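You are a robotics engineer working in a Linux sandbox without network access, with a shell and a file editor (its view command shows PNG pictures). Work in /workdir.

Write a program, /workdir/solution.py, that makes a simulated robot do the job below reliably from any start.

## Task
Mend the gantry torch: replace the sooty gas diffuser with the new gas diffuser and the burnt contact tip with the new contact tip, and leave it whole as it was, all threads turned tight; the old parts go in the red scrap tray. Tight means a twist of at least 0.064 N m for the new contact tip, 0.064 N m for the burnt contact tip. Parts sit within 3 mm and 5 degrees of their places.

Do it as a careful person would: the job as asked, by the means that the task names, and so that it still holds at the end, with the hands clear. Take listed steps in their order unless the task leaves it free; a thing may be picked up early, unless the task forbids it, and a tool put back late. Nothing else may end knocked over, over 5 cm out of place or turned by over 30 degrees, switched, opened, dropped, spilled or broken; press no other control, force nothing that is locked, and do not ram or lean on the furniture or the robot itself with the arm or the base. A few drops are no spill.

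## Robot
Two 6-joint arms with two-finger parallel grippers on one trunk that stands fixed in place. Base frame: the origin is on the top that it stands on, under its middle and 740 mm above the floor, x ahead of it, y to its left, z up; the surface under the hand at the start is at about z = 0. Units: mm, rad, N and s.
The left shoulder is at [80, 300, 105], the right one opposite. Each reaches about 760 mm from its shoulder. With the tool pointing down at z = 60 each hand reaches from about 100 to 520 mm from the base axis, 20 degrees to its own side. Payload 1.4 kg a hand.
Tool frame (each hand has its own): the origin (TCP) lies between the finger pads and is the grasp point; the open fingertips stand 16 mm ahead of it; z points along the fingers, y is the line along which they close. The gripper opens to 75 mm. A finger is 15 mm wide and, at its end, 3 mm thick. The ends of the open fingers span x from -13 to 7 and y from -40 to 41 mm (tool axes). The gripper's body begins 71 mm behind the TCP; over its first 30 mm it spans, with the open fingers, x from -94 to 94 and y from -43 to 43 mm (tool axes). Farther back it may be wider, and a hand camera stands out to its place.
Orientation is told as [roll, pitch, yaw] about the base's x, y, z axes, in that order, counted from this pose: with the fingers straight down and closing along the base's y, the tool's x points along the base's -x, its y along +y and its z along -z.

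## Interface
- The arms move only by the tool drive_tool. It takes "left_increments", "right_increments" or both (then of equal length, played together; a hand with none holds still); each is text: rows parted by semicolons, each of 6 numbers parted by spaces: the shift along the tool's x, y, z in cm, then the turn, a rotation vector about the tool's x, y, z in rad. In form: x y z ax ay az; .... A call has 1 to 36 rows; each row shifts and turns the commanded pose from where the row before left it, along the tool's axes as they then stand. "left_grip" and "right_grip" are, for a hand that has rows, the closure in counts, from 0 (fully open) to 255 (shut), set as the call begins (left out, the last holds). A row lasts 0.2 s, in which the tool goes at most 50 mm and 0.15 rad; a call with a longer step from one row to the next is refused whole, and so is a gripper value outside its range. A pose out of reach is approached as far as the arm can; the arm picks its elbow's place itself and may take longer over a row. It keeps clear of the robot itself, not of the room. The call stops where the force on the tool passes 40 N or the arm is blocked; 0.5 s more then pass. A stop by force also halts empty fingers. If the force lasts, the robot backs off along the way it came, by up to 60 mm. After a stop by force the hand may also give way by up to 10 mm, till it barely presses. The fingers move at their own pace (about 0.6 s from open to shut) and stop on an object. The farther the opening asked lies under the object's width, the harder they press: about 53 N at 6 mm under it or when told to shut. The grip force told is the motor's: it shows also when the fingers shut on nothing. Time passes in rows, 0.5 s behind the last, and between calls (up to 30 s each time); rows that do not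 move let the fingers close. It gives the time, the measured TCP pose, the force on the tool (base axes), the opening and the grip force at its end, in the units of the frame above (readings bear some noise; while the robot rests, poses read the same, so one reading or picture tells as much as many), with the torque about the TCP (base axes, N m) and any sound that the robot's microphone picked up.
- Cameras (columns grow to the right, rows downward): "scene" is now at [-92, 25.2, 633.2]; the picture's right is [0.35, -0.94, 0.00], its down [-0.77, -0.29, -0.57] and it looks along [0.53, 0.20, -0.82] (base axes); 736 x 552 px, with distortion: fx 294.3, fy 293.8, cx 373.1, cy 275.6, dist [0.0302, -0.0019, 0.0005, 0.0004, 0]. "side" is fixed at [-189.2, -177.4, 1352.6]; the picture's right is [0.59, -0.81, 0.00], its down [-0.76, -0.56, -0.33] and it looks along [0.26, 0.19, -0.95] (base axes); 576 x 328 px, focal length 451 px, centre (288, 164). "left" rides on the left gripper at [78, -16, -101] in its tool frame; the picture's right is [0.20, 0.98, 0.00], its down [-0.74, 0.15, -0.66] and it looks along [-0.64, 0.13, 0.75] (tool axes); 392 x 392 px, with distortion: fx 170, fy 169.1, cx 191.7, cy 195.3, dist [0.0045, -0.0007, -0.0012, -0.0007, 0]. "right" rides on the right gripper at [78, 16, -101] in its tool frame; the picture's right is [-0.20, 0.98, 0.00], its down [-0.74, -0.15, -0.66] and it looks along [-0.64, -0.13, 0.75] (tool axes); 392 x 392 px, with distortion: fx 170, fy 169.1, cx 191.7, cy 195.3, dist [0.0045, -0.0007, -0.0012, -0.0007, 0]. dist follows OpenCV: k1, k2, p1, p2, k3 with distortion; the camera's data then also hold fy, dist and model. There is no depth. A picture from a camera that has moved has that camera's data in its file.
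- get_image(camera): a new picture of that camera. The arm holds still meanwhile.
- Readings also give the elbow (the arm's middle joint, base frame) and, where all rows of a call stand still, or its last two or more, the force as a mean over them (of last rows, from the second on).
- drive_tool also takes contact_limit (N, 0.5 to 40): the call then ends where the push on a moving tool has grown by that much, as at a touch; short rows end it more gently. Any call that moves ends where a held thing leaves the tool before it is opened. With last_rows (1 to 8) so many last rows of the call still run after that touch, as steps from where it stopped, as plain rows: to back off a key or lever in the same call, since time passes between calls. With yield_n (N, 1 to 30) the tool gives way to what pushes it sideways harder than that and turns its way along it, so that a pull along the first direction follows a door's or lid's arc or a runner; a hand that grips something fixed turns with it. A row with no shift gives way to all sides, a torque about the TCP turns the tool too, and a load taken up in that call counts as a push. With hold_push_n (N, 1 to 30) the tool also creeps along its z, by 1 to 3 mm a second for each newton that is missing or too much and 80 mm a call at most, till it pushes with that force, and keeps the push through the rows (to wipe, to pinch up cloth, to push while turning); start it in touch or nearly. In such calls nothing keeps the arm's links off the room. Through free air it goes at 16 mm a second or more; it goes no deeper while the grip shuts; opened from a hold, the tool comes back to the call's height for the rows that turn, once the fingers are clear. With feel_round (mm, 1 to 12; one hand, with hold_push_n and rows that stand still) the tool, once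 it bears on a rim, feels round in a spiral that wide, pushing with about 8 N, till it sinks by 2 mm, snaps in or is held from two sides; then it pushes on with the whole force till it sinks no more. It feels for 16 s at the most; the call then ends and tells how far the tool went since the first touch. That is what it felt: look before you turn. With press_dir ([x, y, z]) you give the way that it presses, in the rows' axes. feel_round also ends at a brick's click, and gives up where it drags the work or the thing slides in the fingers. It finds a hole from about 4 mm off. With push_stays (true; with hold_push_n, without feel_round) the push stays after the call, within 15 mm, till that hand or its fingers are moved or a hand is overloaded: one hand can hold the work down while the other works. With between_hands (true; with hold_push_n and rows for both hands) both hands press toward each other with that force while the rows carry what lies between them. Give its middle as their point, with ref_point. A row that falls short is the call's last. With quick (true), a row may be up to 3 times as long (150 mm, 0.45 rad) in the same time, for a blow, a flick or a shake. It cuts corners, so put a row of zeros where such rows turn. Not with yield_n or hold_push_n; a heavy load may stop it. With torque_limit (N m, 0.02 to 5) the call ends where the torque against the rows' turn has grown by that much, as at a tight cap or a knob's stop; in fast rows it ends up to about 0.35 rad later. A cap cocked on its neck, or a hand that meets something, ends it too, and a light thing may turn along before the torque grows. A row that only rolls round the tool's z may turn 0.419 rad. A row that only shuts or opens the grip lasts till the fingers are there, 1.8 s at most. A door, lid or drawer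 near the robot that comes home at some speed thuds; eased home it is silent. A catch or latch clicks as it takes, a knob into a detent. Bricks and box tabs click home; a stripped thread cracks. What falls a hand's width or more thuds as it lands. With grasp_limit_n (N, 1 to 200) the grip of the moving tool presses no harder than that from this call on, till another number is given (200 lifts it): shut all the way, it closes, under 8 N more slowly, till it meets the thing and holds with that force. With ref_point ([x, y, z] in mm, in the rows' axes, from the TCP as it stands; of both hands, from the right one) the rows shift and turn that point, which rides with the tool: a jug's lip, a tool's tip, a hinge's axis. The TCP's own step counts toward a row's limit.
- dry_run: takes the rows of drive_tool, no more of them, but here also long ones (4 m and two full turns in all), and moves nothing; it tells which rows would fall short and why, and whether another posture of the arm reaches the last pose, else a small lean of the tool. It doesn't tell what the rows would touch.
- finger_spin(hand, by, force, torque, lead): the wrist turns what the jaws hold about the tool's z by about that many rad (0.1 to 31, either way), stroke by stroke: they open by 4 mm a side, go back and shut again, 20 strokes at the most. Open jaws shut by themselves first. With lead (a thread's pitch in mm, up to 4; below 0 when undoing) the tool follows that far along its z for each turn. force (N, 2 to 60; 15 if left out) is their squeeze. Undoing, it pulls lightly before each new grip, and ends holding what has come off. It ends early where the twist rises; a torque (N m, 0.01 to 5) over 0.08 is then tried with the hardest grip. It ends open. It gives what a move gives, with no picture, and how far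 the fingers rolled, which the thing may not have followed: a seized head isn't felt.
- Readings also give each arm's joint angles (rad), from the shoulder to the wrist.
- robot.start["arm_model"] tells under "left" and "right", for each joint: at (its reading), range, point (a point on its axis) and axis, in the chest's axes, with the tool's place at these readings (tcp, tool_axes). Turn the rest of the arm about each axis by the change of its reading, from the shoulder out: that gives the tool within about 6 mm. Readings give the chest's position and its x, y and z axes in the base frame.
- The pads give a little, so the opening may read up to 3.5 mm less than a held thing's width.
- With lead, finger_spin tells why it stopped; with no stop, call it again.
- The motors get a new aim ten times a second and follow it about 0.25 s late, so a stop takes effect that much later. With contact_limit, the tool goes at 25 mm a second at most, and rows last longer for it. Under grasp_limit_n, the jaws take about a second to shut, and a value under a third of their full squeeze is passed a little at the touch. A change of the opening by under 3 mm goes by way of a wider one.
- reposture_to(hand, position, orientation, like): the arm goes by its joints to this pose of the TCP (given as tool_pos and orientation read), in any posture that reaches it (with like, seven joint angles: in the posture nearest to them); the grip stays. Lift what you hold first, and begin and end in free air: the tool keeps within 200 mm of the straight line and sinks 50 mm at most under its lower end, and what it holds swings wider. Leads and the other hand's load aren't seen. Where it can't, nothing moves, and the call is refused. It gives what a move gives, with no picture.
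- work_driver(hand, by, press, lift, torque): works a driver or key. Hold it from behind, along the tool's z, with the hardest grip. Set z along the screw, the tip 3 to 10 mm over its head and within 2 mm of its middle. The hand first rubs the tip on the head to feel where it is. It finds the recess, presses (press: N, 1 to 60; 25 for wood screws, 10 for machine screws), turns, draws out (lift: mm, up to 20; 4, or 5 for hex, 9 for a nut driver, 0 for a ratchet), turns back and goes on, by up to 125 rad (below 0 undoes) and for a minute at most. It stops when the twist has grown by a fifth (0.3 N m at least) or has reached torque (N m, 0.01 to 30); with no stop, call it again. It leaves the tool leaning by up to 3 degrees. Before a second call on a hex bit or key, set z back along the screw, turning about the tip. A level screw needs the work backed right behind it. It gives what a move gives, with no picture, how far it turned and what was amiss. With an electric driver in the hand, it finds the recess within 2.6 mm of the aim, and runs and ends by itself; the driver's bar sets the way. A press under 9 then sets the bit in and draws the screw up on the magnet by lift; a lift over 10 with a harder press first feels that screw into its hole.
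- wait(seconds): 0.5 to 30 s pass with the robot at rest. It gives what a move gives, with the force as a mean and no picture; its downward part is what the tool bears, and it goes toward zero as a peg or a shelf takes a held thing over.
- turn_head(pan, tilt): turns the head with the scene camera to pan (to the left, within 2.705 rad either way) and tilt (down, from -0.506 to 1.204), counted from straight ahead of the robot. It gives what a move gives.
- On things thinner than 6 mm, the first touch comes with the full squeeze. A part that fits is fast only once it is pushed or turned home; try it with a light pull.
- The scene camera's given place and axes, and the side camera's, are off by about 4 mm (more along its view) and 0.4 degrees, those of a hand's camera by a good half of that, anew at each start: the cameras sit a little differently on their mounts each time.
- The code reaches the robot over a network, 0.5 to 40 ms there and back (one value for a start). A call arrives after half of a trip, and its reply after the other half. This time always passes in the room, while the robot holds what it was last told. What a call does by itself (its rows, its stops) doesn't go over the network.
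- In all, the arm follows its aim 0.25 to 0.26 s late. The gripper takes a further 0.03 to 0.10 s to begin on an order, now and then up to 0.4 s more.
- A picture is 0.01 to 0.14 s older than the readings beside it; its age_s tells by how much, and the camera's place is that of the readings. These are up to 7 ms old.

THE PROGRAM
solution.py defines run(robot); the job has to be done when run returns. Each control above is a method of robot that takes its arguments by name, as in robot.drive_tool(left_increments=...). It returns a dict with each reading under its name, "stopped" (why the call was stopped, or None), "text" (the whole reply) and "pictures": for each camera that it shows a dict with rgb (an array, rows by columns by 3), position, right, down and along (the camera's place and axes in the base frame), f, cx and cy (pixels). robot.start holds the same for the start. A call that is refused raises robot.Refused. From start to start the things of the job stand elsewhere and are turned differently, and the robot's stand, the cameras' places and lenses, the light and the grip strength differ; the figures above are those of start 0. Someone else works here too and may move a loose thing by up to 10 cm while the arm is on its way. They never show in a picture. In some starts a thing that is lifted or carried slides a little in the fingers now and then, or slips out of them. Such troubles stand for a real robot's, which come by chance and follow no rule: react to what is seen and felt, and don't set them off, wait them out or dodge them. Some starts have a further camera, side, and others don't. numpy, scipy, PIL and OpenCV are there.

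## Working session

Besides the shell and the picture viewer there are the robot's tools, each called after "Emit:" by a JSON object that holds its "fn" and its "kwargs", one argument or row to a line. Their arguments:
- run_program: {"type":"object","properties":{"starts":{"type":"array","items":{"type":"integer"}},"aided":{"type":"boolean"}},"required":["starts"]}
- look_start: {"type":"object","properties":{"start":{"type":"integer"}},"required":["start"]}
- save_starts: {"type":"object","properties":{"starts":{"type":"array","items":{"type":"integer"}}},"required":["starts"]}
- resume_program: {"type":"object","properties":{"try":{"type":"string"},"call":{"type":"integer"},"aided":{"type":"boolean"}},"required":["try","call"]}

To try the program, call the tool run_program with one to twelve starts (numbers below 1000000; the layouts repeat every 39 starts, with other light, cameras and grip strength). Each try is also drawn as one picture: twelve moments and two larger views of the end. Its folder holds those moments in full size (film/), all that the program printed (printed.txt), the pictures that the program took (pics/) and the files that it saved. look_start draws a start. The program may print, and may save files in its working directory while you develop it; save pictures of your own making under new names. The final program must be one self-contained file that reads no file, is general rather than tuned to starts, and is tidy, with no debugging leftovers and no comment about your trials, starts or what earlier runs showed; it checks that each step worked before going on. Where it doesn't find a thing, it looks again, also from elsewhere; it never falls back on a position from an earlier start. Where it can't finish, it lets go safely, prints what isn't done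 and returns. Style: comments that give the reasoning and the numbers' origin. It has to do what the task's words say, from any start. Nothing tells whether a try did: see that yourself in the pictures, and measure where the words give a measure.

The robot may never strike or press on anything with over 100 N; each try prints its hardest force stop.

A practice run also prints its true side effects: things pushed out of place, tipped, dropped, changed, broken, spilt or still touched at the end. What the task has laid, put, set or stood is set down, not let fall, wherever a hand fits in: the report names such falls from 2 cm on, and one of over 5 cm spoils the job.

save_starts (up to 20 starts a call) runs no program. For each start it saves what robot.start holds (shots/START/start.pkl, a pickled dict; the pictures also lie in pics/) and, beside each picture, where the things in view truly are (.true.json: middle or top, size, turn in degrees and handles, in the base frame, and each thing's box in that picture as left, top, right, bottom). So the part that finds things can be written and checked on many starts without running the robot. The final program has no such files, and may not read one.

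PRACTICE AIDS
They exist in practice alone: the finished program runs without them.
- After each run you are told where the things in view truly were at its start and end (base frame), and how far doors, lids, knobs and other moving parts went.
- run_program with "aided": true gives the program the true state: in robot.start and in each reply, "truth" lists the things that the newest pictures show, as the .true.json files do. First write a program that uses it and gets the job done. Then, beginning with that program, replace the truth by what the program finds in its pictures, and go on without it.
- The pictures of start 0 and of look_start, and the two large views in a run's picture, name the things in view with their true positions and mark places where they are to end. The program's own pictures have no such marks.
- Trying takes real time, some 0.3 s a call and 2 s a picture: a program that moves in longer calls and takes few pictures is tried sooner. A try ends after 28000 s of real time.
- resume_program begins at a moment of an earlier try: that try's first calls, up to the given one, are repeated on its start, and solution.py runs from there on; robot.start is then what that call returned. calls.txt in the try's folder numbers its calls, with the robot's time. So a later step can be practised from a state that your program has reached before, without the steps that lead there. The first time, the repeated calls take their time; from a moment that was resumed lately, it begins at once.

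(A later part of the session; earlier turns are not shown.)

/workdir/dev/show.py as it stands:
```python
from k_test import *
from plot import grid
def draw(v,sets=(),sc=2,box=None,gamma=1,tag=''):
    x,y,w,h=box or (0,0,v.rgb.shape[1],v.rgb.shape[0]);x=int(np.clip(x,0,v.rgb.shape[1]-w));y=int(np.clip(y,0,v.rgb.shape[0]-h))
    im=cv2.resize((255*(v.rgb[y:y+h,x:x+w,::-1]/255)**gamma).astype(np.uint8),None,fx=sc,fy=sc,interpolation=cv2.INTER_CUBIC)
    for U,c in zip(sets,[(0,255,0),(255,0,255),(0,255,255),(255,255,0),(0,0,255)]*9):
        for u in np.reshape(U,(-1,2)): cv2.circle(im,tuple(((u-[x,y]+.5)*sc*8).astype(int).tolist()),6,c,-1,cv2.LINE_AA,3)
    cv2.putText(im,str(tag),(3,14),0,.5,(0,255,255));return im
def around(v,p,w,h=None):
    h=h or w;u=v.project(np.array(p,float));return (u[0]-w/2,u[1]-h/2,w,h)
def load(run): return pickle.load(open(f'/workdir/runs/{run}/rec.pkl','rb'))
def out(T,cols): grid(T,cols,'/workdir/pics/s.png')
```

```bash
cd /workdir/dev; cat k_job.py
```

```text
from k_cell import *

# ---------------------------------------------------------------------------
# Handling the parts
# ---------------------------------------------------------------------------

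# Where a part's axis crosses the pads (tool frame). A lying tip is too thin for the deep grip.
DEEP_GRIP, SHALLOW_GRIP = np.array([-1.0, 0, 8]), np.array([1.0, 0, 12.5])
# The fingers' angle to the part's axis, best first. A lean of 0.28 keeps the wrist off its
# limit. A lying part is held slantwise, so that the hand is still above it once it is upright.
UPRIGHT_LEANS = (0.28, 0.42, 0.15, 0.56, 0.7, 0.85, 1.0)
RAISING_LEANS = (1.05, 1.2, 1.35)
LYING_LEANS = (-1.3, 1.85, -1.1, 2.0, 2.15, 1.35, 2.3)
SLACKS = (9, 3)  # mm; friction's lead puts the command up to 8 mm beyond the hand
GRIP_FORCE = 30  # N; the nozzle's O-rings take 12 N to pull

Way = namedtuple("Way", "cost spin hand hover")
Plan = namedtuple("Plan", "cost arm held opening way arc", defaults=[()])


class Replan(Trouble):
    """A closer look has shown a thing to lie otherwise; its new place is known."""


def about_axis(angle):
    return pose(rotation=turn(UP * angle))


def held_at(part, lean):
    """A part's pose in the tool frame."""
    point = DEEP_GRIP if part.standing or part.width > 15 else SHALLOW_GRIP
    return inverse(hand_at(part.grip * UP, 0, lean) @ pose(-point))


class Handler(Cell):
    def ways(self, room, part, frame, held, opening, twist=0.0):
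        """The ways to hold a part at `frame`, spun about its axis, each with a hover pose to
        come from; cheapest first. With `twist`, the hand must be free to turn that much more."""
        shut = hand_spheres(room.arm.name, part.width)
        both = np.vstack([shut, hand_spheres(room.arm.name, opening)])
        on_torch = frame[2, 3] > 50
        # Where the part already lies, it can't be in the way of anything.
        counts = [not on_torch and (frame is not part.frame or room.gaps(sphere[None]).min() > 0)
                  for sphere in part.spheres(frame)]
        spheres = np.vstack([both, part.spheres(held)[counts]])
        ways = []
        for spin in HEADINGS:
            hand = frame @ about_axis(spin) @ inverse(held)
            if abs(hand[2, 1]) > 0.12:  # the jaws stay level
                continue
            # A part that has slid deep between the fingers can be let go a little above its place.
            cost = room.cost(hand if on_torch or frame is part.frame else raised(hand, 3), spheres)
            if twist and np.isfinite(cost):
                cost += 0.3 * room.cost(about_axis(twist) @ hand, spheres)
            if not np.isfinite(cost):
                continue
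            if on_torch:  # straight up, till the part and the open fingers are clear of the rest
                exits = [(0.0, UP * (97 if part is self.nozzle else 48))]
            else:  # straight up, or back along the fingers and up
                exits = [(back + (75 - length) / 5, length * unit(UP - back * hand[:3, 2]))
                         for back in (0, 0.5, 1.7) for length in (75, 50)]
            best = np.inf, None
            for extra, away in exits:
                if extra < best[0]:
                    extra += np.mean([room.cost(pose(share * away) @ hand, spheres) for share in (0.25, 0.55, 1)])
                    best = min(best, (extra, away), key=lambda entry: entry[0])
            if best[1] is not None:
                ways.append(Way(cost + best[0], spin, hand, pose(best[1]) @ hand))
        return sorted(ways, key=lambda way: way.cost)

    def plans(self, part, leans, goals, twist=0.0):
        """The ways to take a part so that it can be brought to one of goals(arm), cheapest first."""
        plans, rooms = [], [self.room(arm, part) for arm in self.arms]
        for rank, lean in enumerate(leans):
            held = held_at(part, lean)
            for room in rooms:
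                for opening, narrow in (part.width + 18, 0), (part.width + 9, 6):
                    picks = self.ways(room, part, part.frame, held, opening)
                    if picks:
                        break
                places = picks and next(filter(None, (self.ways(room, part, goal, held, part.width + 10, twist)
                                                      for goal in goals(room.arm))), None)
                for pick in picks if places else ():
                    # The nozzle is to keep its turn, so it wants the same spin at both ends.
                    place = min(way.cost + 15 * (part is self.nozzle and way.spin != pick.spin) for way in places)
                    blind = 20 * sum(room.hides(part.centre, hand) for hand in (pick.hover, pick.hand))
                    plans.append(Plan(pick.cost + place + narrow + blind * (not part.mounted) + 4 * rank,
                                      room.arm, held, opening, pick))
            if rank and len(plans) > 3 and min(plan.cost for plan in plans) < 4 * rank + 16:
                break
        return sorted(plans, key=lambda plan: plan.cost)

    def approach(self, part, plans):
        """Brings an open hand to the hover pose of the first plan that the robot allows."""
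        for slack, plan in product(SLACKS, plans[:15]):
            if any(arm is not plan.arm and not is_parked(arm) for arm in self.arms):
                self.park()
            if abs(plan.arm.opening - plan.opening) > 2:
                plan.arm.jaws(plan.opening)
            if self.travel(plan.arm, plan.way.hover, *plan.arc[::-1], plan.way.hand, slack=slack):
                return plan
        raise Trouble(f"no hand gets at the {part.name}")

    def shut_on(self, arm, part, force=GRIP_FORCE):
        arm.jaws(0, force)
        self.check_grip(arm, part)

    def check_grip(self, arm, part):
        if not arm.holds(part):
            raise Trouble(f"the {part.name} is not in the fingers")

    def lift(self, arm, part, hover, stride=12.0):
        """Takes a gripped part away; from here on it counts as the arm's load."""
        held = inverse(arm.hand) @ part.frame
        # The pads have centred it and set it parallel to themselves.
        axis = unit(held[:3, 2] * [1, 0, 1])
        arm.held = pose(carry(held, part.grip * UP) * [1, 0, 1] - part.grip * axis,
                        np.c_[np.cross(LEFTWARD, axis), LEFTWARD, axis])
        arm.load, part.frame, part.mounted = part, None, False
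        self.taken_from = heading_of(arm.hand)
        arm.move(hover, stride=stride, free=False)
        self.check_grip(arm, part)

    def measure_load(self, arm, view):
        """Fits the held part's place between the pads, where it may have slid. One picture tells
        its tilt only to some 0.05 rad, so a change of tilt is believed from 0.09 rad on."""
        before = arm.hand @ arm.held
        frame, agreeing = arm.load.fit_outline(view, arm, before, (2.0, 0.4, 3.0, 0.005, 0.1))
        if norm(frame[:3, 2] - before[:3, 2]) < 0.09:
            frame, agreeing = arm.load.fit_outline(view, arm, before, (1.2, 0.4, 2.5, 0.005, 0.005))
        self.fitted = step_of(inverse(before) @ frame), agreeing
        if agreeing > 15:
            arm.held = inverse(arm.hand) @ frame

    def pick_up(self, part, plans):
        """Takes a loose part. It is looked for again from the hover pose and from just above it,
        since only there the arm's errors cancel, and since someone may have moved it."""
        plan = self.approach(part, plans)
        arm, planned = plan.arm, part.frame
        away = plan.way.hover[:3, 3] - plan.way.hand[:3, 3]
        near = np.clip((part.length - part.grip + 16 if part.standing else 30) / away[2], 0.35, 0.8)
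        for share in near, 0:
            if not self.sees(self.look(arm), part, arm):
                part.refuted.append(part.centre)
                part.frame = None
                raise Trouble(f"the {part.name} is no longer there")
            change = part.frame @ inverse(planned)
            if norm(carry(change, carry(planned, part.middle)) - carry(planned, part.middle)) > 20 or \
                    norm(turn_of(change[:3, :3])) > 0.4:
                raise Replan(f"the {part.name} lies otherwise than it seemed")
            hand = change @ plan.way.hand
            arm.move(pose(share * away) @ hand, stride=10.0)
        arm.settle(hand, 0.8, carry(plan.held, part.grip * UP), height=1.0)
        self.shut_on(arm, part)
        self.lift(arm, part, pose(away) @ arm.hand)
        return arm

    def take_off(self, part, plans):
        """Pulls the nozzle or a diffuser off the torch."""
        plan = self.approach(part, plans)
        arm, way = plan.arm, plan.way
        self.look(arm)
        self.grip_on_torch(arm, part, way.hand, plan.held)
        self.lift(arm, part, way.hover)
        if arm.hand[2, 3] < way.hover[2, 3] - 8:
            raise Trouble(f"the {part.name} does not come off")
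        return arm

    def grip_on_torch(self, arm, part, hand, held, force=GRIP_FORCE):
        arm.move(hand, stride=10.0)
        arm.settle(hand, 0.7, carry(held, part.grip * UP))
        try:
            self.shut_on(arm, part, force)
        except Trouble:
            part.mounted, part.frame = False, None
            raise

    def bring(self, arm, goals, twist=0.0, count=1):
        """Carries the load to hover over one of the goal frames; gives the frame, the way and a view."""
        part, room = arm.load, self.room(arm)
        goals = iter(goals)
        while True:
            batch = [goal for _, goal in zip(range(count), goals)]
            if not batch:
                raise Trouble(f"the {part.name} can't be brought to its place")
            options = [(way.cost + 15 * (part is self.nozzle and abs(wrapped(way.spin - self.taken_from)) > 0.15), goal, way)
                       for goal in batch for way in self.ways(room, part, goal, arm.held, part.width + 10, twist)]
            for slack, (_, goal, way) in product(SLACKS, sorted(options, key=lambda option: option[0])[:8]):
                if self.travel(arm, way.hover, way.hand, slack=slack):
                    self.check_grip(arm, part)
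                    view = self.look(arm)
                    self.measure_load(arm, view)
                    return goal, way, view

    def let_go(self, arm, part, away):
        """Lets the joints' push fall off, opens and withdraws."""
        arm.follow([arm.link], free=False)
        arm.jaws(part.width + 13)
        arm.load = None
        arm.move(pose(away) @ arm.hand, stride=12.0)

    def set_down(self, arm, goal, way):
        """Lowers the load onto a level. The aim lies 3 mm deeper, for the arm's errors; the
        soft joints make a light touch of it."""
        part = arm.load
        hand = goal @ about_axis(way.spin) @ inverse(arm.held)
        arm.move(raised(hand, 12), stride=12.0)
        arm.move(raised(hand, -3), stride=4.0, free=False)
        self.check_grip(arm, part)
        part.frame, part.votes = pose((arm.hand @ arm.held)[:3, 3] * FLAT + goal[2, 3] * UP, goal[:3, :3]), 0
        self.let_go(arm, part, way.hover[:3, 3] - way.hand[:3, 3])

    def spots_for(self, arm, part, postures, count=6):
        for spot in self.free_spots(arm, part)[:3 * count:3]:
            for posture in postures:
                yield pose(spot - carry(posture, part.middle) * FLAT) @ posture

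    def put_aside(self, arm):
        part = arm.load
        self.set_down(arm, *self.bring(arm, self.spots_for(arm, part, part.postures[:1] + part.postures[1::3]))[:2])

    def stages(self, part, leans, goals, twist):
        """Frames on open bench from which a part can go straight to its goal, best first."""
        now, scored = part.frame, []
        postures = part.postures[:1] if part.standing else part.postures[1::3]
        for frame in [frame for arm in self.arms for frame in self.spots_for(arm, part, postures, 2)]:
            part.frame = frame
            scored += [(plan.cost, frame) for plan in self.plans(part, leans[:3], goals, twist)[:1]]
        part.frame = now
        return [frame for _, frame in sorted(scored, key=lambda entry: entry[0])]

    def fetch(self, part, goals, upright=True, twist=0.0):
        """Gets a loose part into a hand that can bring it to one of goals(arm). Where no grip
        suits both places, the part is first laid out on open bench."""
        for _ in range(5):
            self.park()
            level = UPRIGHT_LEANS if part.standing else LYING_LEANS
            leans = RAISING_LEANS if upright and not part.standing else level
            try:
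                plans = self.plans(part, leans, goals, twist)
                if plans:
                    return self.pick_up(part, plans)
                stages = self.stages(part, leans, goals, twist)
                arm = self.pick_up(part, self.plans(part, level, lambda arm: stages))
                self.set_down(arm, *self.bring(arm, stages, count=8)[:2])
            except Replan:
                self.rise()
        raise Trouble(f"no good grip on the {part.name} is found")

    def rise(self):
        """Takes any hand that is down among things straight up."""
        for arm in self.arms:
            if not (is_parked(arm) and arm.in_step):
                hand = arm.hand
                over_torch = norm(hand[:2, 3]) < 40
                top = (222 if arm.load is self.nozzle else 175) if over_torch else 95
                for height in np.arange(top - hand[2, 3], 5, -15):
                    if in_range(arm.angles_for(raised(hand, height))):
                        arm.move(raised(hand, height), stride=12.0, free=False)
                        break
                if not arm.in_step:
                    arm.get_in_step()
```

```bash
cd /workdir/dev; cat k_steps.py; cat lg; cat v.py; cat t10.py; cat ed.py
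```

```text
from k_job import *

# ---------------------------------------------------------------------------
# The job
# ---------------------------------------------------------------------------

HOLDER_TOP = 101.0
PITCH = 1.0  # mm; a right-hand thread of four turns
FIRST_TWIST = -np.radians(45)
# Places to try for an opening, in steps along and across the hand's heading. The camera
# measures a held part well across its line of sight, less well along it.
HOPS = [(0, 0), (0, 0), (1, 0), (-1, 0), (0, 0), (2, 0), (-2, 0), (0, 1), (0, -1),
        (1, 1), (-1, -1), (1, -1), (-1, 1), (3, 0), (-3, 0)]
HOP = 1.7  # mm; the chamfers catch a tip or diffuser from about 1.4 mm off
# Squeezed with 22 N, the hexagon slips round in the pads near 0.3 N m, which spares the
# thread. The twist is read to about 0.03 N m, so one that reads 0.17 N m over the joints'
# friction is well above the 0.064 N m that are asked.
TIGHTENING_FORCE, TIGHT_TWIST = 22, 0.17


class Job(Handler):
    # -- threads

    def turning_plans(self, part, way_round, goals=None):
        """Plans whose arc turns the tip by two flats, or by one where there is no room for that."""
        plans, opening = [], part.width + 17
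        for rank, lean in enumerate((0.28, 0.42, 0.18)):
            held = held_at(part, lean)
            for arm in self.arms:
                room = self.room(arm, part)
                ways = {way.spin: way for way in self.ways(room, part, part.frame, held, opening)}
                stranded = goals and not any(self.ways(room, part, goal, held, opening) for goal in goals(arm))
                for first, steps in np.ndindex(len(HEADINGS), 9):
                    arc = [ways.get(HEADINGS[(first + way_round * i) % len(HEADINGS)]) for i in range(steps + 1)]
                    if steps in (4, 8) and all(arc):
                        cost = np.mean([way.cost for way in arc]) + 3 * rank + 25 * (steps == 4) + 60 * bool(stranded)
                        plans.append(Plan(cost, arm, held, opening, arc[0], [way.hand for way in arc]))
        return sorted(plans, key=lambda plan: plan.cost)

    def holds_fast(self, arm):
        """A light pull: a thread keeps the hand within a millimetre, else it rises by 4 to 8."""
        arm.follow([arm.link], free=False)
        before = arm.hand
        arm.move(raised(before, 8), stride=4.0, free=False)
        self.rose = arm.hand[2, 3] - before[2, 3]
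        return self.rose < 2.8

    def swing_back(self, plan, arc):
        plan.arm.jaws(plan.opening)
        plan.arm.move(*arc[::-1], stride=35.0)

    def unscrew(self, part, goals):
        """Turns the tip out stroke by stroke, and ends holding it."""
        plan = self.approach(part, self.turning_plans(part, 1, goals))
        arm, planned = plan.arm, part.frame[2, 3]
        gain = PITCH * (len(plan.arc) - 1) / len(HEADINGS)
        for stroke in range(int(8 * PITCH / gain)):
            arc = [raised(hand, part.frame[2, 3] - planned) for hand in plan.arc]
            if stroke % 4 == 0:
                self.look(arm)
            self.grip_on_torch(arm, part, arc[0], plan.held)
            arm.move(*[raised(hand, gain) for hand in arc[1:]], stride=35.0, free=False)
            part.frame = raised(part.frame, min(gain, part.seat + part.play - part.frame[2, 3]))
            if part.frame[2, 3] > part.seat + 2.5:
                held = inverse(arm.hand) @ part.frame
                if not self.holds_fast(arm):
                    part.frame = arm.hand @ held
                    self.lift(arm, part, raised(arc[-1], 45))
                    return arm
            arm.follow([arm.link], free=False)
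            self.swing_back(plan, arc[:-1])
        raise Trouble(f"the {part.name} does not come out")

    def tighten(self, part):
        """Turns the tip in until two strokes in a row meet the twist of its seat."""
        plan = self.approach(part, self.turning_plans(part, -1))
        arm, planned, felt = plan.arm, part.frame[2, 3], 0
        gain = PITCH * (len(plan.arc) - 1) / len(HEADINGS)

        def twist_at(hand):
            arm.move(hand, stride=35.0, free=False)
            return arm.reply[arm.name + "_ft_torque"][2]

        self.look(arm)
        arm.move(plan.arc[0], stride=10.0)
        friction = max(np.mean([twist_at(hand) for hand in plan.arc[1:]]), 0.03)  # with open jaws
        self.friction = friction
        self.swing_back(plan, plan.arc[:-1])
        for stroke in range(int(8 * PITCH / gain)):
            arc = [raised(hand, part.frame[2, 3] - planned) for hand in plan.arc]
            if stroke % 4 == 3:
                self.look(arm)
            overdue = stroke * gain > part.play + 1  # then the pads may be slipping early
            self.grip_on_torch(arm, part, arc[0], plan.held, TIGHTENING_FORCE * (1.6 if overdue else 1))
            self.twists = []
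            if part.frame[2, 3] > part.seat + 1.2:
                step = len(arc) - 1
                arm.move(*[raised(hand, -1.5) for hand in arc[1:]], stride=35.0, free=False)
            else:  # the twist shows for some 20 degrees before the hexagon slips; it is read every 15
                for step in range(1, len(arc)):
                    twist = twist_at(raised(arc[step], -1.5)) - friction
                    self.twists.append(round(twist, 2))
                    if twist > TIGHT_TWIST:
                        break
                felt = felt + 1 if twist > TIGHT_TWIST else 0
            part.frame = raised(part.frame, max(-gain, part.seat - part.frame[2, 3]))
            if felt == 2:
                arm.jaws(plan.opening)
                arm.move(raised(arm.hand, 45), stride=12.0)
                return arm
            self.swing_back(plan, arc[:step])
        raise Trouble(f"the {part.name} does not get tight")

    # -- putting parts on

    def foot_height(self, arm):
        return (arm.hand @ arm.held)[2, 3]

    def tries(self, arm, entry, depth, hop, twist=0.0):
        """Brings the load over the torch and lowers it at one place after another, aiming
        `depth` below the height `entry` at which it may catch. Yields each time, with the
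        hand's pose for its foot at height 0."""
        part = arm.load
        _, way, _ = self.bring(arm, [part.home], twist)
        clear = max(entry, *(other.seat + other.length for other in self.things if other.mounted), HOLDER_TOP) + 5
        for count, offset in enumerate(HOPS):
            hand = about_axis(way.spin) @ pose((*hop * np.array(offset), 0)) @ inverse(arm.held)
            if count == 0:
                arm.move(raised(hand, clear), stride=10.0)
                self.look(arm)
                arm.settle(raised(hand, clear), 0.8, arm.held[:3, 3])
            arm.move(raised(hand, entry + 4), stride=10.0)
            arm.settle(raised(hand, entry + 4), 0.5, arm.held[:3, 3], height=1.2)
            arm.move(raised(hand, entry - depth), stride=3.0, free=False)
            self.check_grip(arm, part)
            stopped_at = self.foot_height(arm)
            yield hand
            if count < 2 and abs(stopped_at - entry) < 4:
                # It stood on the rim, whose height is known. That tells where it sits along the
                # camera's line of sight (doubt 2 mm; the height is felt to 0.5 mm).
                sight = unit(carry(arm.held, part.middle) - arm.mount[:3, 3])
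                rise = sight @ hand[2, :3]
                arm.held = pose(sight * (entry - stopped_at) * rise / (rise**2 + (0.5 / 2) ** 2)) @ arm.held
            arm.move(raised(arm.hand, entry + 5 - self.foot_height(arm)), stride=4.0, free=False)
        raise Trouble(f"the {part.name} does not go on")

    def leave_mounted(self, arm):
        part = arm.load
        part.mounted, part.frame = True, raised(part.home, part.play)
        self.let_go(arm, part, 55 * UP)

    def slide_on(self, arm, entry, hop):
        """Slides the diffuser or the nozzle down the torch until it rests."""
        part = arm.load
        rest = part.seat + part.play
        for hand in self.tries(arm, entry, 8, hop):
            if self.foot_height(arm) < entry - 3.5:
                arm.move(raised(hand, rest - 3), stride=4.0, free=False)
                if self.foot_height(arm) < rest + 5:
                    return self.leave_mounted(arm)

    def start_thread(self, arm):
        """Sets the tip into the holder and turns it, until a pull shows that the thread has it."""
        for hand in self.tries(arm, HOLDER_TOP, 7, HOP, FIRST_TWIST):
            if norm((arm.hand @ arm.held - hand @ arm.held)[:2, 3]) > 3.2:
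                continue  # it has skidded along the rim
            arm.move(*[about_axis(FIRST_TWIST * i / 3) @ raised(hand, HOLDER_TOP - 7) for i in (1, 2, 3)], free=False)
            if self.holds_fast(arm):
                return self.leave_mounted(arm)

    def press_home(self, part):
        """Takes a fresh, centred grip and presses the nozzle over its O-rings. The joints give,
        so the aim goes ever deeper: one step beyond the snap, or to twice the rings' force."""
        plan = self.approach(part, self.plans(part, (0.15, 0.28, 0.42), lambda arm: [part.home]))
        arm, hand = plan.arm, plan.way.hand
        self.look(arm)
        self.grip_on_torch(arm, part, hand, plan.held, 40)
        snapped = False
        for depth in range(14, 50, 5):
            arm.move(raised(hand, -depth), stride=4.0, free=False)
            if snapped or arm.reply[arm.name + "_ft_force"][2] > 24:
                break
            snapped = "snap" in arm.reply["text"]
        snapped = snapped or "snap" in arm.reply["text"]
        self.let_go(arm, part, 55 * UP)
        return arm, snapped

    # -- the steps; each takes up from wherever an earlier go at it ended

    def locate(self, part):
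        """Brings the knowledge of the bench up to date, and finds the part if it is lost."""
        if part.frame is None:
            self.search(part, self.lost_over_torch)
        else:
            self.survey()

    def check_on_torch(self, arm, part, expected):
        share = self.share_seen(self.look(arm), part, part.frame if expected else part.home)
        self.share = share
        if (share > 0.5) != expected:
            part.mounted, part.frame = False, None
            raise Trouble(f"the {part.name} is {'not' if expected else 'still'} on the torch")

    def take_nozzle_off(self):
        part = self.nozzle
        self.locate(part)
        if part.mounted:
            plans = self.plans(part, UPRIGHT_LEANS[:4], lambda arm: self.spots_for(arm, part, [pose()]))
            self.put_aside(self.take_off(part, plans))
            self.search(part)

    def tray_spots(self, part, postures):
        return [self.tray.frame @ pose((x, y, Tray.FLOOR) - carry(posture, part.middle) * FLAT) @ posture
                for y in (-30, 30, 0) for x in (0,) for posture in postures]

    def scrap(self, part):
        self.locate(part)
        if self.tray.frame is None:
            self.search(self.tray)
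        if self.in_tray(part):
            return
        postures = part.postures[:1] if part.standing else part.postures[1::6]

        def goals(arm):
            return self.tray_spots(part, postures)

        if not part.mounted:
            arm = self.fetch(part, goals, upright=False)
        elif part is self.old_tip:
            arm = self.unscrew(part, goals)
        else:
            arm = self.take_off(part, self.plans(part, UPRIGHT_LEANS[:4], goals))
        for _ in range(4):
            goal, way, view = self.bring(arm, goals(arm), count=len(goals(arm)))
            expected = self.tray.frame
            if not self.sees(view, self.tray, arm):
                self.search(self.tray)
            elif norm((self.tray.frame - expected)[:3, 3]) < 8:
                break
        else:
            raise Trouble("the scrap tray is not where it seemed")
        self.set_down(arm, goal, way)
        self.check_scrapped(arm, part)

    def check_scrapped(self, arm, part):
        view = self.look(arm)
        floor = painted(view, [Solid(pose(part.frame[:3, 3]), 0, 10, radius=40).outline()], np.zeros(2), view.rgb.shape[:2])
        size = painted(view, [carry(part.frame, piece) for piece in part.pieces], np.zeros(2), view.rgb.shape[:2]).sum()
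        self.share = (soot(*tones(view)) * floor * self.shown(view, arm, part)).sum() / size
        if self.share < 0.2:
            part.frame = None
            raise Trouble(f"the {part.name} is not seen in the tray")

    def fit_diffuser(self):
        part = self.new_diffuser
        self.locate(part)
        if not part.mounted:
            arm = self.fetch(part, lambda arm: [part.home])
            self.slide_on(arm, HOLDER_TOP, HOP)
            self.check_on_torch(arm, part, True)

    def fit_tip(self):
        part = self.new_tip
        self.locate(part)
        if not part.mounted:
            self.start_thread(self.fetch(part, lambda arm: [part.home], twist=FIRST_TWIST))
            self.park()
        self.check_on_torch(self.tighten(part), part, True)

    def fit_nozzle(self):
        part = self.nozzle
        self.locate(part)
        if not part.mounted:
            self.slide_on(self.fetch(part, lambda arm: [part.home]), self.new_diffuser.seat + 20, 1.5 * HOP)
            self.park()
        arm, snapped = self.press_home(part)
        frame, agreeing = part.fit_outline(self.look(arm), arm, raised(part.home, 3), (0.5, 0.5, 6, 0.01, 0.01))
        self.fitted = step_of(inverse(part.home) @ frame), agreeing
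        proud = max(frame[2, 3] - part.seat, 0)  # a picture tells it to some 2 mm
        part.frame = raised(part.home, proud)
        if agreeing < 30:
            self.check_on_torch(arm, part, True)
        if proud > (5 if snapped else 2.5):
            raise Trouble("the nozzle is not home")

    def recover(self):
        """After trouble: whatever is still held is set down, and the arms are parked."""
        if self.base is None:
            return
        reply = self.robot.wait(seconds=1.5)  # jaws that have lost their part are shut by then
        for arm in self.arms:
            arm.take(reply)
            near_torch = norm(arm.hand[:2, 3]) < 40
            if not is_parked(arm):
                self.lost_over_torch = near_torch
                arm.troubled.append(arm.link)
            if arm.load and not arm.holds(arm.load):
                arm.load = None
            if not arm.load and arm.opening < 40 and (near_torch or arm.hand[2, 3] < 60):
                arm.jaws(arm.opening + 14)
        self.rise()
        self.park()
        for arm in self.arms:
            if arm.load:
                self.put_aside(arm)
        self.park()

    def prepare(self):
        if self.base is None:
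            self.set_up()
        for arm in self.arms:
            if not arm.calibrated:
                self.calibrate(arm)
        for thing in self.tray, self.new_tip, self.new_diffuser:
            if thing.frame is None:
                self.search(thing)

    def attempt(self, name, step):
        for count in range(6):
            try:
                if count:
                    self.recover()
                step()
                return True
            except (Trouble, self.robot.Refused) as trouble:
                print(f"Trouble in the step '{name}': {trouble}")
        return False

    def run(self):
        self.lost_over_torch = False
        steps = [("find the torch, the tray and the new parts", self.prepare),
                 ("take the nozzle off", self.take_nozzle_off),
                 ("put the burnt contact tip in the scrap tray", lambda: self.scrap(self.old_tip)),
                 ("put the sooty gas diffuser in the scrap tray", lambda: self.scrap(self.old_diffuser)),
                 ("fit the new gas diffuser", self.fit_diffuser),
                 ("screw the new contact tip in tight", self.fit_tip),
                 ("put the nozzle back on", self.fit_nozzle),
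                 ("take the hands clear", self.park)]
        for index, (name, step) in enumerate(steps):
            if not self.attempt(name, step):
                self.attempt("let go safely", self.recover)
                print("Not done:", "; ".join(name for name, _ in steps[index:]))
                return
        print("The torch is mended.")
#!/bin/bash
# lg run start [from-pattern] [max lines]
f=$(printf "/workdir/runs/%03d_start%s/log.txt" $1 $2)
awk -v p="${3:-prepare}" '$0~p{f=1} f' $f | grep -v "sees scrap\|sees tip rack\|sees burnt.*fit\|sees sooty.*fit\|swing_back.*tw $\|tw \[\]" | sed 's/np.float64//g;s/  */ /g' | cut -c1-170 | head -${4:-60}
# v.py run idx[:box] ...   draws recorded views with the believed things
from k_steps import *
from show import draw,load,out,unrec,around
import sys,glob
def runs(n):
    n,s=n.split('_');return f'{int(n):03d}_start{s}'
PROF={'nozzle':NOZZLE,'burnt contact tip':TIP,'new contact tip':TIP,'sooty gas diffuser':DIFFUSER,'new gas diffuser':DIFFUSER}
if __name__=='__main__':
  T=[]
  for a in sys.argv[1:]:
    if a[0]=='r':L=load(runs(a[1:]));continue
    i,*z=a.split(':');l=L[int(i)];v=unrec(l);S=[]
    F=dict(l['things'])
    if l['load']:F[l['load']]=l['hand']@l['held']
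    for n,f in F.items():
        if f is not None and n in PROF:
            try:S.append(v.project(silhouette(PROF[n],carry(inverse(f),v.eye),5)[0],f))
            except Exception:pass
    if z:
        q=z[0].split(',');w=int(q[-1]);p=np.array(q[:3],float) if len(q)>1 else carry(l['hand'],(0,0,10))
        T.append(cv2.resize(draw(v,S,max(1,480//w),around(v,p,w),.8,a),(480,480)))
    else:T.append(cv2.resize(draw(v,S,2,None,.8,a),(480,480)))
  out(T,min(len(T),3))
# offline finder on recorded views: t10.py thing run_start ...
from k_steps import *
from t7 import make
from show import *
import sys
def runs(n):
    n,s=n.split('_');return f'{int(n):03d}_start{s}'
OPT=[a for a in sys.argv if a[0]=='-'];sys.argv=[a for a in sys.argv if a[0]!='-']
class Fake:
    pass
def replay(run,name,show=(),fresh=False):
    s=int(run.split('_')[1])%39;L=load(runs(run));j=make(s);th=[t for t in j.things if name in t.name][0];th.frame=None;T=[];good=[]
    real=j.arms;key={'nozzle':'long copper nozzle'}.get(th.name,th.name)
    for i,l in enumerate(L):
        v=unrec(l)
        if l['load']==th.name:
            th.frame=None;continue
        for t in j.things:
            if t is not th:t.frame=l['things'][t.name];t.mounted=t.frame is not None and t.frame[2,3]>50
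        f=l['things'][th.name]
        if f is not None and f[2,3]>50:continue
        arm=None
        if l['tag']=='survey':j.leaflet=find_leaflet(v,j.on_bench) or j.leaflet;j.arms=real
        else:
            if i<2 or (i<5 and l['h']=='left'):continue
            arm=Fake();arm.name=l['h'];arm.hand=l['hand'];arm.opening=l['opening'];arm.held=l['held']
            arm.load=l['load'] and [t for t in j.things if t.name==l['load']][0];j.arms=[a for a in real if a.name!=arm.name]
        tr=l['truth'].get(key)
        if '-f' in OPT:th.frame=None
        r=j.sees(v,th,arm);near=tr is not None and arm and norm(tr[0]-v.eye)<330 and v.inside(v.project(tr[0]),10)
        if r or near or (not arm and i<12):
            m='%s #%d %s '%(run,i,l['h'] or 'head')
            if r:
                vt=th.votes;k=vt.argmax();opp=vt[1+(k-1+18)%36] if k else vt[1:].max()
                m+='%s fit%.2f err%s votes %.2f/%.2f/up%.2f'%('up' if th.standing else 'lying%d'%np.degrees(np.arctan2(th.frame[1,2],th.frame[0,2])),th.fit,tr and (th.centre-tr[0]).round(1),vt[k],opp,vt[0])
            else:m+='NO'
            if not r or tr is None or norm(th.centre-tr[0])>3 or '-v' in OPT:print(m)
            else:good.append(th.fit)
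        if i in show:
            sh=j.shown(v,arm,th);p=tr[0] if tr else th.centre;w=90 if arm else 45
            S=[v.project(silhouette(th.profile,carry(inverse(th.frame),v.eye),3)[0],th.frame)] if r else []
            T.append(cv2.resize(draw(v,S,360//w,around(v,p,w),.8,'%s %d'%(run,i)),(360,360)))
            u=copy.copy(v);u.rgb=np.dstack([th.tone(*tones(v))*255,th.likeness(v,sh)*255,(1-sh)*200]).astype(np.float32)
            T.append(cv2.resize(draw(u,S,360//w,around(v,p,w),1),(360,360)))
    print(run,'good',len(good),np.round(np.percentile(good or [0],[0,50]),2));return T
if __name__=='__main__':
    T=[]
    for a in sys.argv[2:]:
        r,*sh=a.split(':');T+=replay(r,sys.argv[1],[int(x) for x in sh[0].split(',')] if sh else ())
    if T:out(T,4)
def rep(f,*pairs):
    s=open('/workdir/dev/'+f).read()
    for a,b in zip(pairs[::2],pairs[1::2]):
        assert s.count(a)==1,(f,s.count(a),a)
        s=s.replace(a,b)
    open('/workdir/dev/'+f,'w').write(s)
```

```bash
cd /workdir/dev; ./lg 26 2 prepare 50; echo; ./lg 26 33 fit_diffuser 90
```

```text
 0 0 prepare ========
 8 14 sees new contact tip NO (true [36. 5. 31.])
 8 14 sees new gas diffuser [-168.7 -111.2 10. ] up fit0.95 err [ 1.3 -1.2 0. ]
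 8 14 survey #0
 11 24 sight_torch #1 True r [-49.8 -31.4 215.1] h61 l0.34 o74.9 sd0.7
 14 30 sight_torch #2 True r [-67.6 34.9 174.5] h15 l0.31 o74.9 sd0.4
 18 43 sight_torch #3 True r [ -5.7 57.6 149.5] h119 l0.44 o74.9 sd0.5
 24 60 sight_torch #4 True l [-65. 119.4 214.3] h-46 l0.33 o75.0 sd0.5
 27 67 sight_torch #5 True l [ 12.4 104.6 176. ] h-104 l0.45 o75.0 sd0.4
 31 78 sight_torch #6 True l [-52.4 55.8 148.4] h0 l0.31 o75.0 sd0.3
 31 78 search new contact tip
 34 85 sees new contact tip NO (true [36. 5. 31.])
 34 85 sees new gas diffuser [-168.6 -111.2 10. ] up fit1.03 err [ 1.4 -1.2 0. ]
 34 85 survey #7
 37 94 sight_torch #8 True r [-51.3 -48.8 175.5] h44 l0.31 o74.9 sd0.4
 37 94 sees new contact tip [62.2 21.9 5.5] lying-140 fit0.77 err [ 26.2 16.9 -25.5]
 39 101 take_nozzle_off ========
 40 101 sees new contact tip NO (true [36. 5. 31.])
 40 101 sees new gas diffuser [-168.8 -111.2 10. ] up fit1.03 err [ 1.2 -1.2 0. ]
 40 101 survey #9
 43 114 approach nozzle cost6 op45 arc0 r [ -2.2 -5.2 220.6] h59 l0.42 o46.3
 44 114 sight_torch #10 True r [ -2.3 -5.4 220.7] h59 l0.42 o46.3 sd0.3
 53 130 settle [-1.3 -0.5 3.5] [-1.3 -0.3 3.4] [0.1 0.6 3.7] [-0.9 -0.7 0.2] [-1.3 -0.3 0.2] [-1.1 -0.1 0.3] [-1.2 -0. 0.3] [-1.2 -0.4 -0.1] [-0.2 -0.1 0.2]
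 54 133 shut_on r [ -1.7 -3.5 123.8] h59 l0.42 o27.6 F[-2.9 -2. -0.1]
 55 136 !! drive_tool ['heard: pop'] None
 55 136 lift r [ -2.4 -6.2 217.4] h59 l0.40 o27.6
 58 141 sight_torch #11 True r [-113.6 37.3 127.8] h59 l0.38 o27.6 sd0.4 load err [ 0. -1.1 0.8]
 58 141 measure_load [ 6.1 -0.6 -0.8 -0.3 -6.6 -0. ] 97 -> err [ 1.2 0.1 -0.3]
 58 141 bring r [-113.6 37.3 127.8] h59 l0.38 o27.6 goal [-109.5 42.6 0. ]
 60 145 let_go r [-112.6 34.5 60.8] h59 l0.28 o27.6 foot [-111.2 35.9 0.4] F[-0.4 -1.3 1.3]
 63 151 search nozzle
 66 158 sees new contact tip NO (true [36. 5. 31.])
 66 158 sees new gas diffuser [-168.7 -110.8 10. ] up fit1.03 err [ 1.3 -0.8 0. ]
 66 158 sees nozzle [-112.2 34.1 38. ] up fit0.97 err [-0.2 0.1 0. ]
 66 158 survey #12
 66 158 scrap ======== burnt contact tip
 67 158 sees new contact tip NO (true [36. 5. 31.])
 67 158 sees new gas diffuser [-168.6 -111.3 10. ] up fit1.03 err [ 1.4 -1.3 0. ]
 67 158 sees nozzle [-112.3 34.1 38. ] up fit0.97 err [-0.3 0.1 0. ]
 67 158 survey #13
 70 172 approach burnt contact tip cost11 op28 arc9 l [ 3.8 0. 171.5] h-120 l0.43 o28.3
 71 172 sight_torch #14 True l [ 2.9 -0.2 170.4] h-120 l0.43 o28.3 sd0.4
 78 185 shut_on l [ 2.7 3.9 119.6] h-120 l0.43 o12.2 F[ 0.4 -2.7 -0.5]
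 86 205 shut_on l [ 2. 3.5 121.4] h-121 l0.43 o11.8 F[-1.3 1.1 -1. ]
 93 222 shut_on l [ 2.7 3.4 122.3] h-121 l0.43 o12.2 F[-2.2 1.8 0.2]
 101 242 shut_on l [ 2.3 3.1 120.6] h-120 l0.43 o12.4 F[-0.5 1.1 -0.3]
 106 254 sight_torch #15 True l [ 2.3 6. 121.7] h-119 l0.42 o28.2 sd0.3
 112 265 shut_on l [ 2.2 2.7 122.3] h-119 l0.43 o11.9 F[-0.4 0.1 0.3]
 119 283 shut_on l [ 3.2 4. 122.6] h-120 l0.42 o12.1 F[ 0.1 -1.9 0. ]
 125 299 shut_on l [ 2.5 3.1 122.8] h-120 l0.42 o11.9 F[-0.2 1.4 -0.5]

 200 485 fit_diffuser ========
 203 490 sees new contact tip [-149.4 -78.4 22.5] up fit0.81 err [-0.4 0.6 -0.5]
 203 490 sees new gas diffuser [ -60.4 -108.5 10. ] up fit1.03 err [ 1.6 -0.5 0. ]
 203 490 sees nozzle [-109.6 114.2 38. ] up fit0.96 err [ 0.4 -0.8 0. ]
 203 490 sees burnt contact tip NO (true [ 11. 268. 10.])
 203 490 survey #22
 207 506 approach new gas diffuser cost11 op38 arc0 l [ -62.2 -107.1 97.8] h-89 l0.29 o38.1
 208 506 sight_torch #23 True l [ -62.4 -107.1 98.7] h-89 l0.29 o38.1 sd0.3
 208 506 sees new gas diffuser [ -61.9 -107.1 10. ] up fit1.03 err [0.1 0.9 0. ]
 210 510 sight_torch #24 True l [ -61.8 -104.2 49.1] h-90 l0.29 o38.1 sd0.3
 210 510 sees new gas diffuser [ -60.9 -107.5 10. ] up fit1.03 err [1.1 0.5 0. ]
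 217 522 shut_on l [ -60.6 -104.3 21.1] h-90 l0.29 o19.0 F[-0.2 3.7 -0.4]
 218 525 lift l [ -58.8 -104.5 91.2] h-90 l0.27 o19.0
 221 528 sight_torch #25 True l [ -0.9 4.7 148.1] h-74 l0.28 o19.0 sd0.3 load err [-0.1 -0.4 0. ]
 221 528 measure_load [-0.8 0.1 -0.8 0. 7.4 -0. ] 35 -> err [ 0.1 -0.8 -0.8]
 221 528 bring l [ -0.9 4.7 148.1] h-74 l0.28 o19.0 goal [ 0. 0. 79.]
 223 530 sight_torch #26 True l [ -0.1 5.2 125.8] h-74 l0.41 o18.8 sd0.3 load err [ 0.4 -0.7 1.4]
 233 547 foot_height [-0.6 0.2 96.9] F[0.4 0.2 1.6]
 233 547 foot_height [-0.6 0.2 96.9] F[0.4 0.2 1.6]
 234 549 foot_height [-0.3 0.2 95.2] F[-0.1 0.2 10.2]
 234 549 foot_height [-0.3 0.2 95.2] F[-0.1 0.2 10.2]
 240 560 foot_height [ 0.3 0.6 96. ] F[-0.8 -0.8 0.3]
 240 560 foot_height [ 0.3 0.6 96. ] F[-0.8 -0.8 0.3]
 241 562 foot_height [-0.1 -0.2 95.2] F[-0.4 0.8 6.9]
 241 562 foot_height [-0.1 -0.2 95.2] F[-0.4 0.8 6.9]
 244 568 foot_height [ 0.6 -1.8 104. ] F[ 1.2 -0.8 7.6]
 244 568 foot_height [ 0.6 -1.8 104. ] F[ 1.2 -0.8 7.6]
 244 568 foot_height [ 0.6 -1.8 104. ] F[ 1.2 -0.8 7.6]
 254 583 settle [0.9 0.8 1.6] [-0.5 0.3 0.9] [-1. 0.3 1. ] [-0.4 0.4 -0. ] [-0.6 0.3 0.4] [-0. 0.5 0.4] [ 1.1 0.9 -0.1] [-0.8 0.4 -0. ] [-0.9 0.3 -0.1]
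 255 586 foot_height [ 0.1 0.3 96.4] F[ 0.2 -1.1 0.9]
 255 586 foot_height [ 0.1 0.3 96.4] F[ 0.2 -1.1 0.9]
 256 588 foot_height [-0.9 -0.4 95.2] F[1.2 0. 7.4]
 256 588 foot_height [-0.9 -0.4 95.2] F[1.2 0. 7.4]
 259 594 foot_height [-0.2 -0.1 95.7] F[ 1.3 -1.3 2.2]
 259 594 foot_height [-0.2 -0.1 95.7] F[ 1.3 -1.3 2.2]
 260 596 foot_height [-0.7 -0.3 95. ] F[ 0.9 -1.4 9.7]
 260 596 foot_height [-0.7 -0.3 95. ] F[ 0.9 -1.4 9.7]
 267 608 foot_height [ 1.5 -3.7 104.2] F[-0.3 0.9 4.9]
 267 608 foot_height [ 1.5 -3.7 104.2] F[-0.3 0.9 4.9]
 267 608 foot_height [ 1.5 -3.7 104.2] F[-0.3 0.9 4.9]
 273 618 foot_height [-0.4 -0.1 97. ] F[0.2 0.5 0.2]
 273 618 foot_height [-0.4 -0.1 97. ] F[0.2 0.5 0.2]
 274 621 foot_height [-0.7 -0.3 95.3] F[-0.9 0.6 7.7]
 274 621 foot_height [-0.7 -0.3 95.3] F[-0.9 0.6 7.7]
 279 630 foot_height [ 3.1 0.6 103.9] F[-1.1 3.2 3.3]
 279 630 foot_height [ 3.1 0.6 103.9] F[-1.1 3.2 3.3]
 279 630 foot_height [ 3.1 0.6 103.9] F[-1.1 3.2 3.3]
 285 640 foot_height [-0.9 -0.1 95.8] F[-0.1 0.1 0.8]
 285 640 foot_height [-0.9 -0.1 95.8] F[-0.1 0.1 0.8]
 286 642 foot_height [-1. -0.3 95. ] F[0. 0. 7.5]
 286 642 foot_height [-1. -0.3 95. ] F[0. 0. 7.5]
 289 648 foot_height [ 3.2 -1.5 104.1] F[ 0. -1.8 5.5]
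 289 648 foot_height [ 3.2 -1.5 104.1] F[ 0. -1.8 5.5]
 289 648 foot_height [ 3.2 -1.5 104.1] F[ 0. -1.8 5.5]
 295 658 foot_height [-0.4 0. 96.3] F[ 0.3 -1.4 1.9]
 295 658 foot_height [-0.4 0. 96.3] F[ 0.3 -1.4 1.9]
 296 661 foot_height [-0.4 -0.3 95.1] F[0.6 0.7 8.2]
 296 661 foot_height [-0.4 -0.3 95.1] F[0.6 0.7 8.2]
 303 673 foot_height [ -1.9 -1.8 104.4] F[ 1.5 -0.8 8.7]
 303 673 foot_height [ -1.9 -1.8 104.4] F[ 1.5 -0.8 8.7]
 303 673 foot_height [ -1.9 -1.8 104.4] F[ 1.5 -0.8 8.7]
 309 683 foot_height [ 1.4 1.3 102.9] F[ 0. -1.7 6.3]
 309 683 foot_height [ 1.4 1.3 102.9] F[ 0. -1.7 6.3]
 309 683 foot_height [ 1.4 1.3 102.9] F[ 0. -1.7 6.3]
 312 688 foot_height [ 1.8 -6.3 104.4] F[ 0.7 -0.6 5.6]
 312 688 foot_height [ 1.8 -6.3 104.4] F[ 0.7 -0.6 5.6]
 312 688 foot_height [ 1.8 -6.3 104.4] F[ 0.7 -0.6 5.6]
 316 696 foot_height [ -1.6 5.1 101.2] F[ 0.7 -1.6 5.2]
 316 696 foot_height [ -1.6 5.1 101.2] F[ 0.7 -1.6 5.2]
 316 696 foot_height [ -1.6 5.1 101.2] F[ 0.7 -1.6 5.2]
 317 697 TROUBLE the new gas diffuser does not go on
 317 697 recover ========
 326 723 sight_torch #27 False l [ -12. -110.2 96.1] h-75 l0.41 o18.8 sd0.9 load err [-0.6 -1.1 2.8]
 326 723 measure_load [-0.2 0.1 -3.5 0. 0. 0. ] 35 -> err [-0.5 -0.9 -0.7]
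 326 723 bring l [ -12. -110.2 96.1] h-75 l0.41 o18.8 goal [ -7.5 -115.1 0. ]
 328 728 let_go l [ -8.7 -111. 25.8] h-75 l0.42 o18.8 foot [ -7.1 -116. 1. ] F[-0.4 1.1 1.7]
 334 745 fit_diffuser ========
 335 745 sees new contact tip [-149.4 -78.4 22.5] up fit0.79 err [-0.4 0.6 -0.5]
 335 745 sees new gas diffuser [ -4.5 -118.4 10. ] up fit1.03 err [ 1.5 -0.4 0. ]
 335 745 sees nozzle [-109.6 114.3 38. ] up fit0.96 err [ 0.4 -0.7 0. ]
 335 745 sees burnt contact tip NO (true [ 11. 268. 10.])
 335 745 survey #28
 339 764 approach new gas diffuser cost12 op38 arc0 l [ -8.9 -118.6 100.2] h-75 l0.30 o37.9
 340 764 sight_torch #29 False l [ -8.9 -118.6 100.2] h-75 l0.30 o37.9 sd0.9
 340 764 sees new gas diffuser [ -5.7 -118.2 10. ] up fit1.03 err [ 0.3 -0.2 0. ]
 342 767 sight_torch #30 True l [ -4.1 -117. 48.4] h-74 l0.28 o37.9 sd0.3
 342 767 sees new gas diffuser [ -4.9 -118.4 10. ] up fit1.03 err [ 1.1 -0.4 0. ]
 346 775 shut_on l [ -6.1 -114.7 20.1] h-74 l0.28 o19.1 F[-1.7 3.7 -0.7]
 347 778 lift l [ -5.8 -114.1 91.8] h-74 l0.28 o19.1
 350 781 sight_torch #31 True l [ -3.5 2.5 142.2] h-59 l0.27 o19.1 sd0.2 load err [ 0.4 -0.9 0.1]
```

```bash
cd /workdir/dev; ./lg 26 33 fit_tip 40; python3 v.py r26_33 25:60 33 34:80 35:80 36:80 37:80
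```

```text
 369 810 fit_tip ========
 373 821 sees new contact tip [-149.2 -78.5 22.5] up fit0.80 err [-0.2 0.5 -0.5]
 373 821 sees nozzle [-109.5 114.3 38. ] up fit0.96 err [ 0.5 -0.7 0. ]
 373 821 sees burnt contact tip NO (true [ 11. 268. 10.])
 373 821 survey #34
 377 840 approach new contact tip cost10 op29 arc0 l [-150.7 -78.1 102.6] h-134 l0.29 o29.0
 378 840 sight_torch #35 False l [-150.7 -78.1 102.6] h-134 l0.29 o29.0 sd1.0
 378 840 sees new contact tip [-149.1 -78. 22.5] up fit0.96 err [-0.1 1. -0.5]
 380 843 sight_torch #36 False l [-146.7 -77.7 69.8] h-135 l0.28 o29.0 sd1.0
 380 843 sees new contact tip [-148.9 -78.3 22.5] up fit1.00 err [ 0.1 0.7 -0.5]
 386 855 shut_on l [-146.3 -75.9 27.3] h-135 l0.28 o10.4 F[-0.9 1.2 -0.4]
 387 857 lift l [-146.4 -76.1 92.5] h-135 l0.26 o10.4
 390 862 sight_torch #37 True l [ -4.5 2.4 164.3] h-60 l0.26 o10.4 sd0.2 load err [ 0.2 -0.6 8.4]
 390 862 measure_load [-0.7 -0.3 -3.4 -0. 0. -0. ] 14 -> err [ 0.2 -0.6 8.4]
 390 862 bring l [ -4.5 2.4 164.3] h-60 l0.26 o10.4 goal [ 0. 0. 94.]
 392 864 sight_torch #38 True l [ -5.7 6.1 137.2] h-60 l0.27 o10.4 sd0.2 load err [ 0. -0.9 8.4]
 400 877 TROUBLE the left hand does not get to its place
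 400 877 settle [ 4. -3.2 -3.9] [ 3.2 -3.4 -4. ] [ 3.9 -3.1 -4.1] [ 4.2 -2.8 -3.7] [ 3.4 -2.8 -4.1] [ 5.2 -2.2 -4.4] [ 3.5 -2.1 -4.3] [ 3.7 -2. -4.1] [ 4.1 -1.7 -4. ]
 400 877 recover ========
 409 904 sight_torch #39 False l [-107.2 -71.6 89.5] h-119 l0.28 o10.4 sd0.9 load err [ 0.1 -0.6 8.7]
 409 904 measure_load [-1. -0.2 -5.5 0. -0. 0. ] 25 -> err [0.4 0.3 3.2]
 409 904 bring l [-107.2 -71.6 89.5] h-119 l0.28 o10.4 goal [-107.6 -65.1 0. ]
 411 908 let_go l [-105.4 -65.5 36.1] h-119 l0.29 o10.4 foot [-106.7 -68. 3.4] F[0.7 0.6 6.2]
 417 925 fit_tip ========
 418 925 sees new contact tip [-99.3 -44. 5.5] lying70 fit0.75 err [ 0.7 0. -0.5]
 418 925 sees nozzle [-109.8 114.3 38. ] up fit0.95 err [ 0.2 -0.7 0. ]
 418 925 sees burnt contact tip NO (true [ 11. 268. 10.])
 418 925 survey #40
 420 930 dry: right hand would fall short: row 35 (row 35: the arm would meet the robot's body; short by 8.0 mm and 0.0 rad; another posture of the arm reaches the 
 421 930 dry: right hand would fall short: row 35 (row 35: the arm would meet the robot's body; short by 4.0 mm and 0.0 rad; another posture of the arm reaches the 
 424 942 approach new contact tip cost28 op29 arc0 r [-100.1 -41.7 90.2] h70 l0.37 o28.6
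 425 942 sight_torch #41 True r [-99.5 -39.1 90.9] h70 l0.36 o28.6 sd0.5
 425 942 sees new contact tip [-98.5 -41.1 5.5] lying70 fit0.84 err [ 1.5 2.9 -0.5]
 427 944 sight_torch #42 False r [-97.9 -37.9 45.6] h70 l0.36 o28.6 sd0.8
 427 944 sees new contact tip [-98. -41.2 5.5] lying59 fit0.85 err [ 2. 2.8 -0.5]
 436 960 settle [ 2.1 1.1 -2.2] [ 1. 1.3 -2.3] [ 0.7 1.3 -2.1] [ 1.6 1.3 -2.1] [ 1.3 1.3 -2.1] [ 2.1 1.4 -2.3] [ 1.8 1.4 -2.2] [ 2. 1.3 -2.3] [ 1.1 1.3 -2.2]
 437 962 shut_on r [-97.9 -39.6 19. ] h59 l0.38 o12.0 F[-1.3 -2. 1.4]
 438 965 lift r [-97.9 -37.5 89.9] h59 l0.38 o12.0
 441 971 sight_torch #43 False r [ 2.4 -12.6 171.4] h89 l1.20 o12.0 sd1.7 load err [-0.4 0.8 2.1]
 441 971 measure_load [-0.4 -0.1 -2.6 0.1 -0. 0. ] 48 -> err [-0.2 0.4 -0.5]Traceback (most recent call last):
  File "/workdir/dev/v.py", line 20, in <module>
    q=z[0].split(',');w=int(q[-1]);p=np.array(q[:3],float) if len(q)>1 else carry(l['hand'],(0,0,10))
                                                                            ~~~~~^^^^^^^^^^^^^^^^^^^^
  File "/workdir/dev/k_geom.py", line 52, in carry
    return np.asarray(points, float) @ frame[:3, :3].T + frame[:3, 3]
                                       ~~~~~^^^^^^^^
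TypeError: 'NoneType' object is not subscriptable
```

View /workdir/pics/s.png

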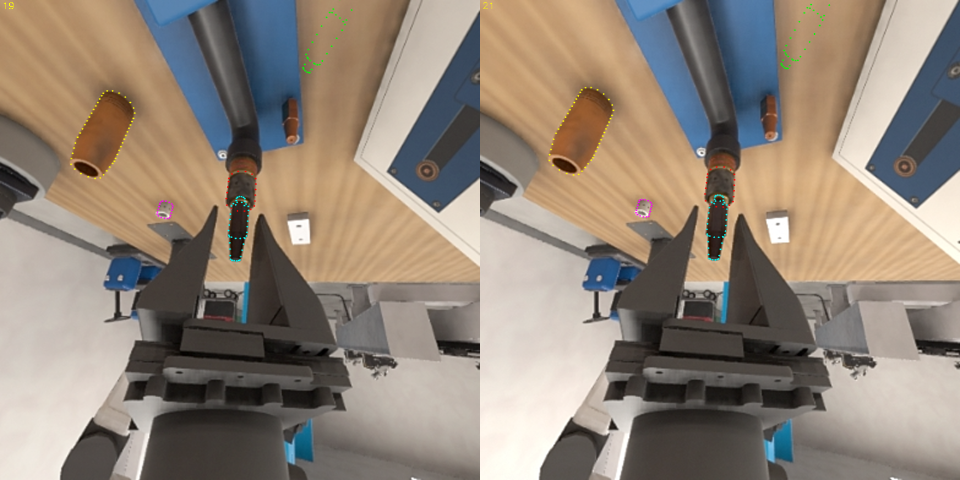

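```bash
cd /workdir/dev; python3 v.py r26_33 25:60 35:120 36:100 37:80 38:80 39:80
```

```text
(no output)
```

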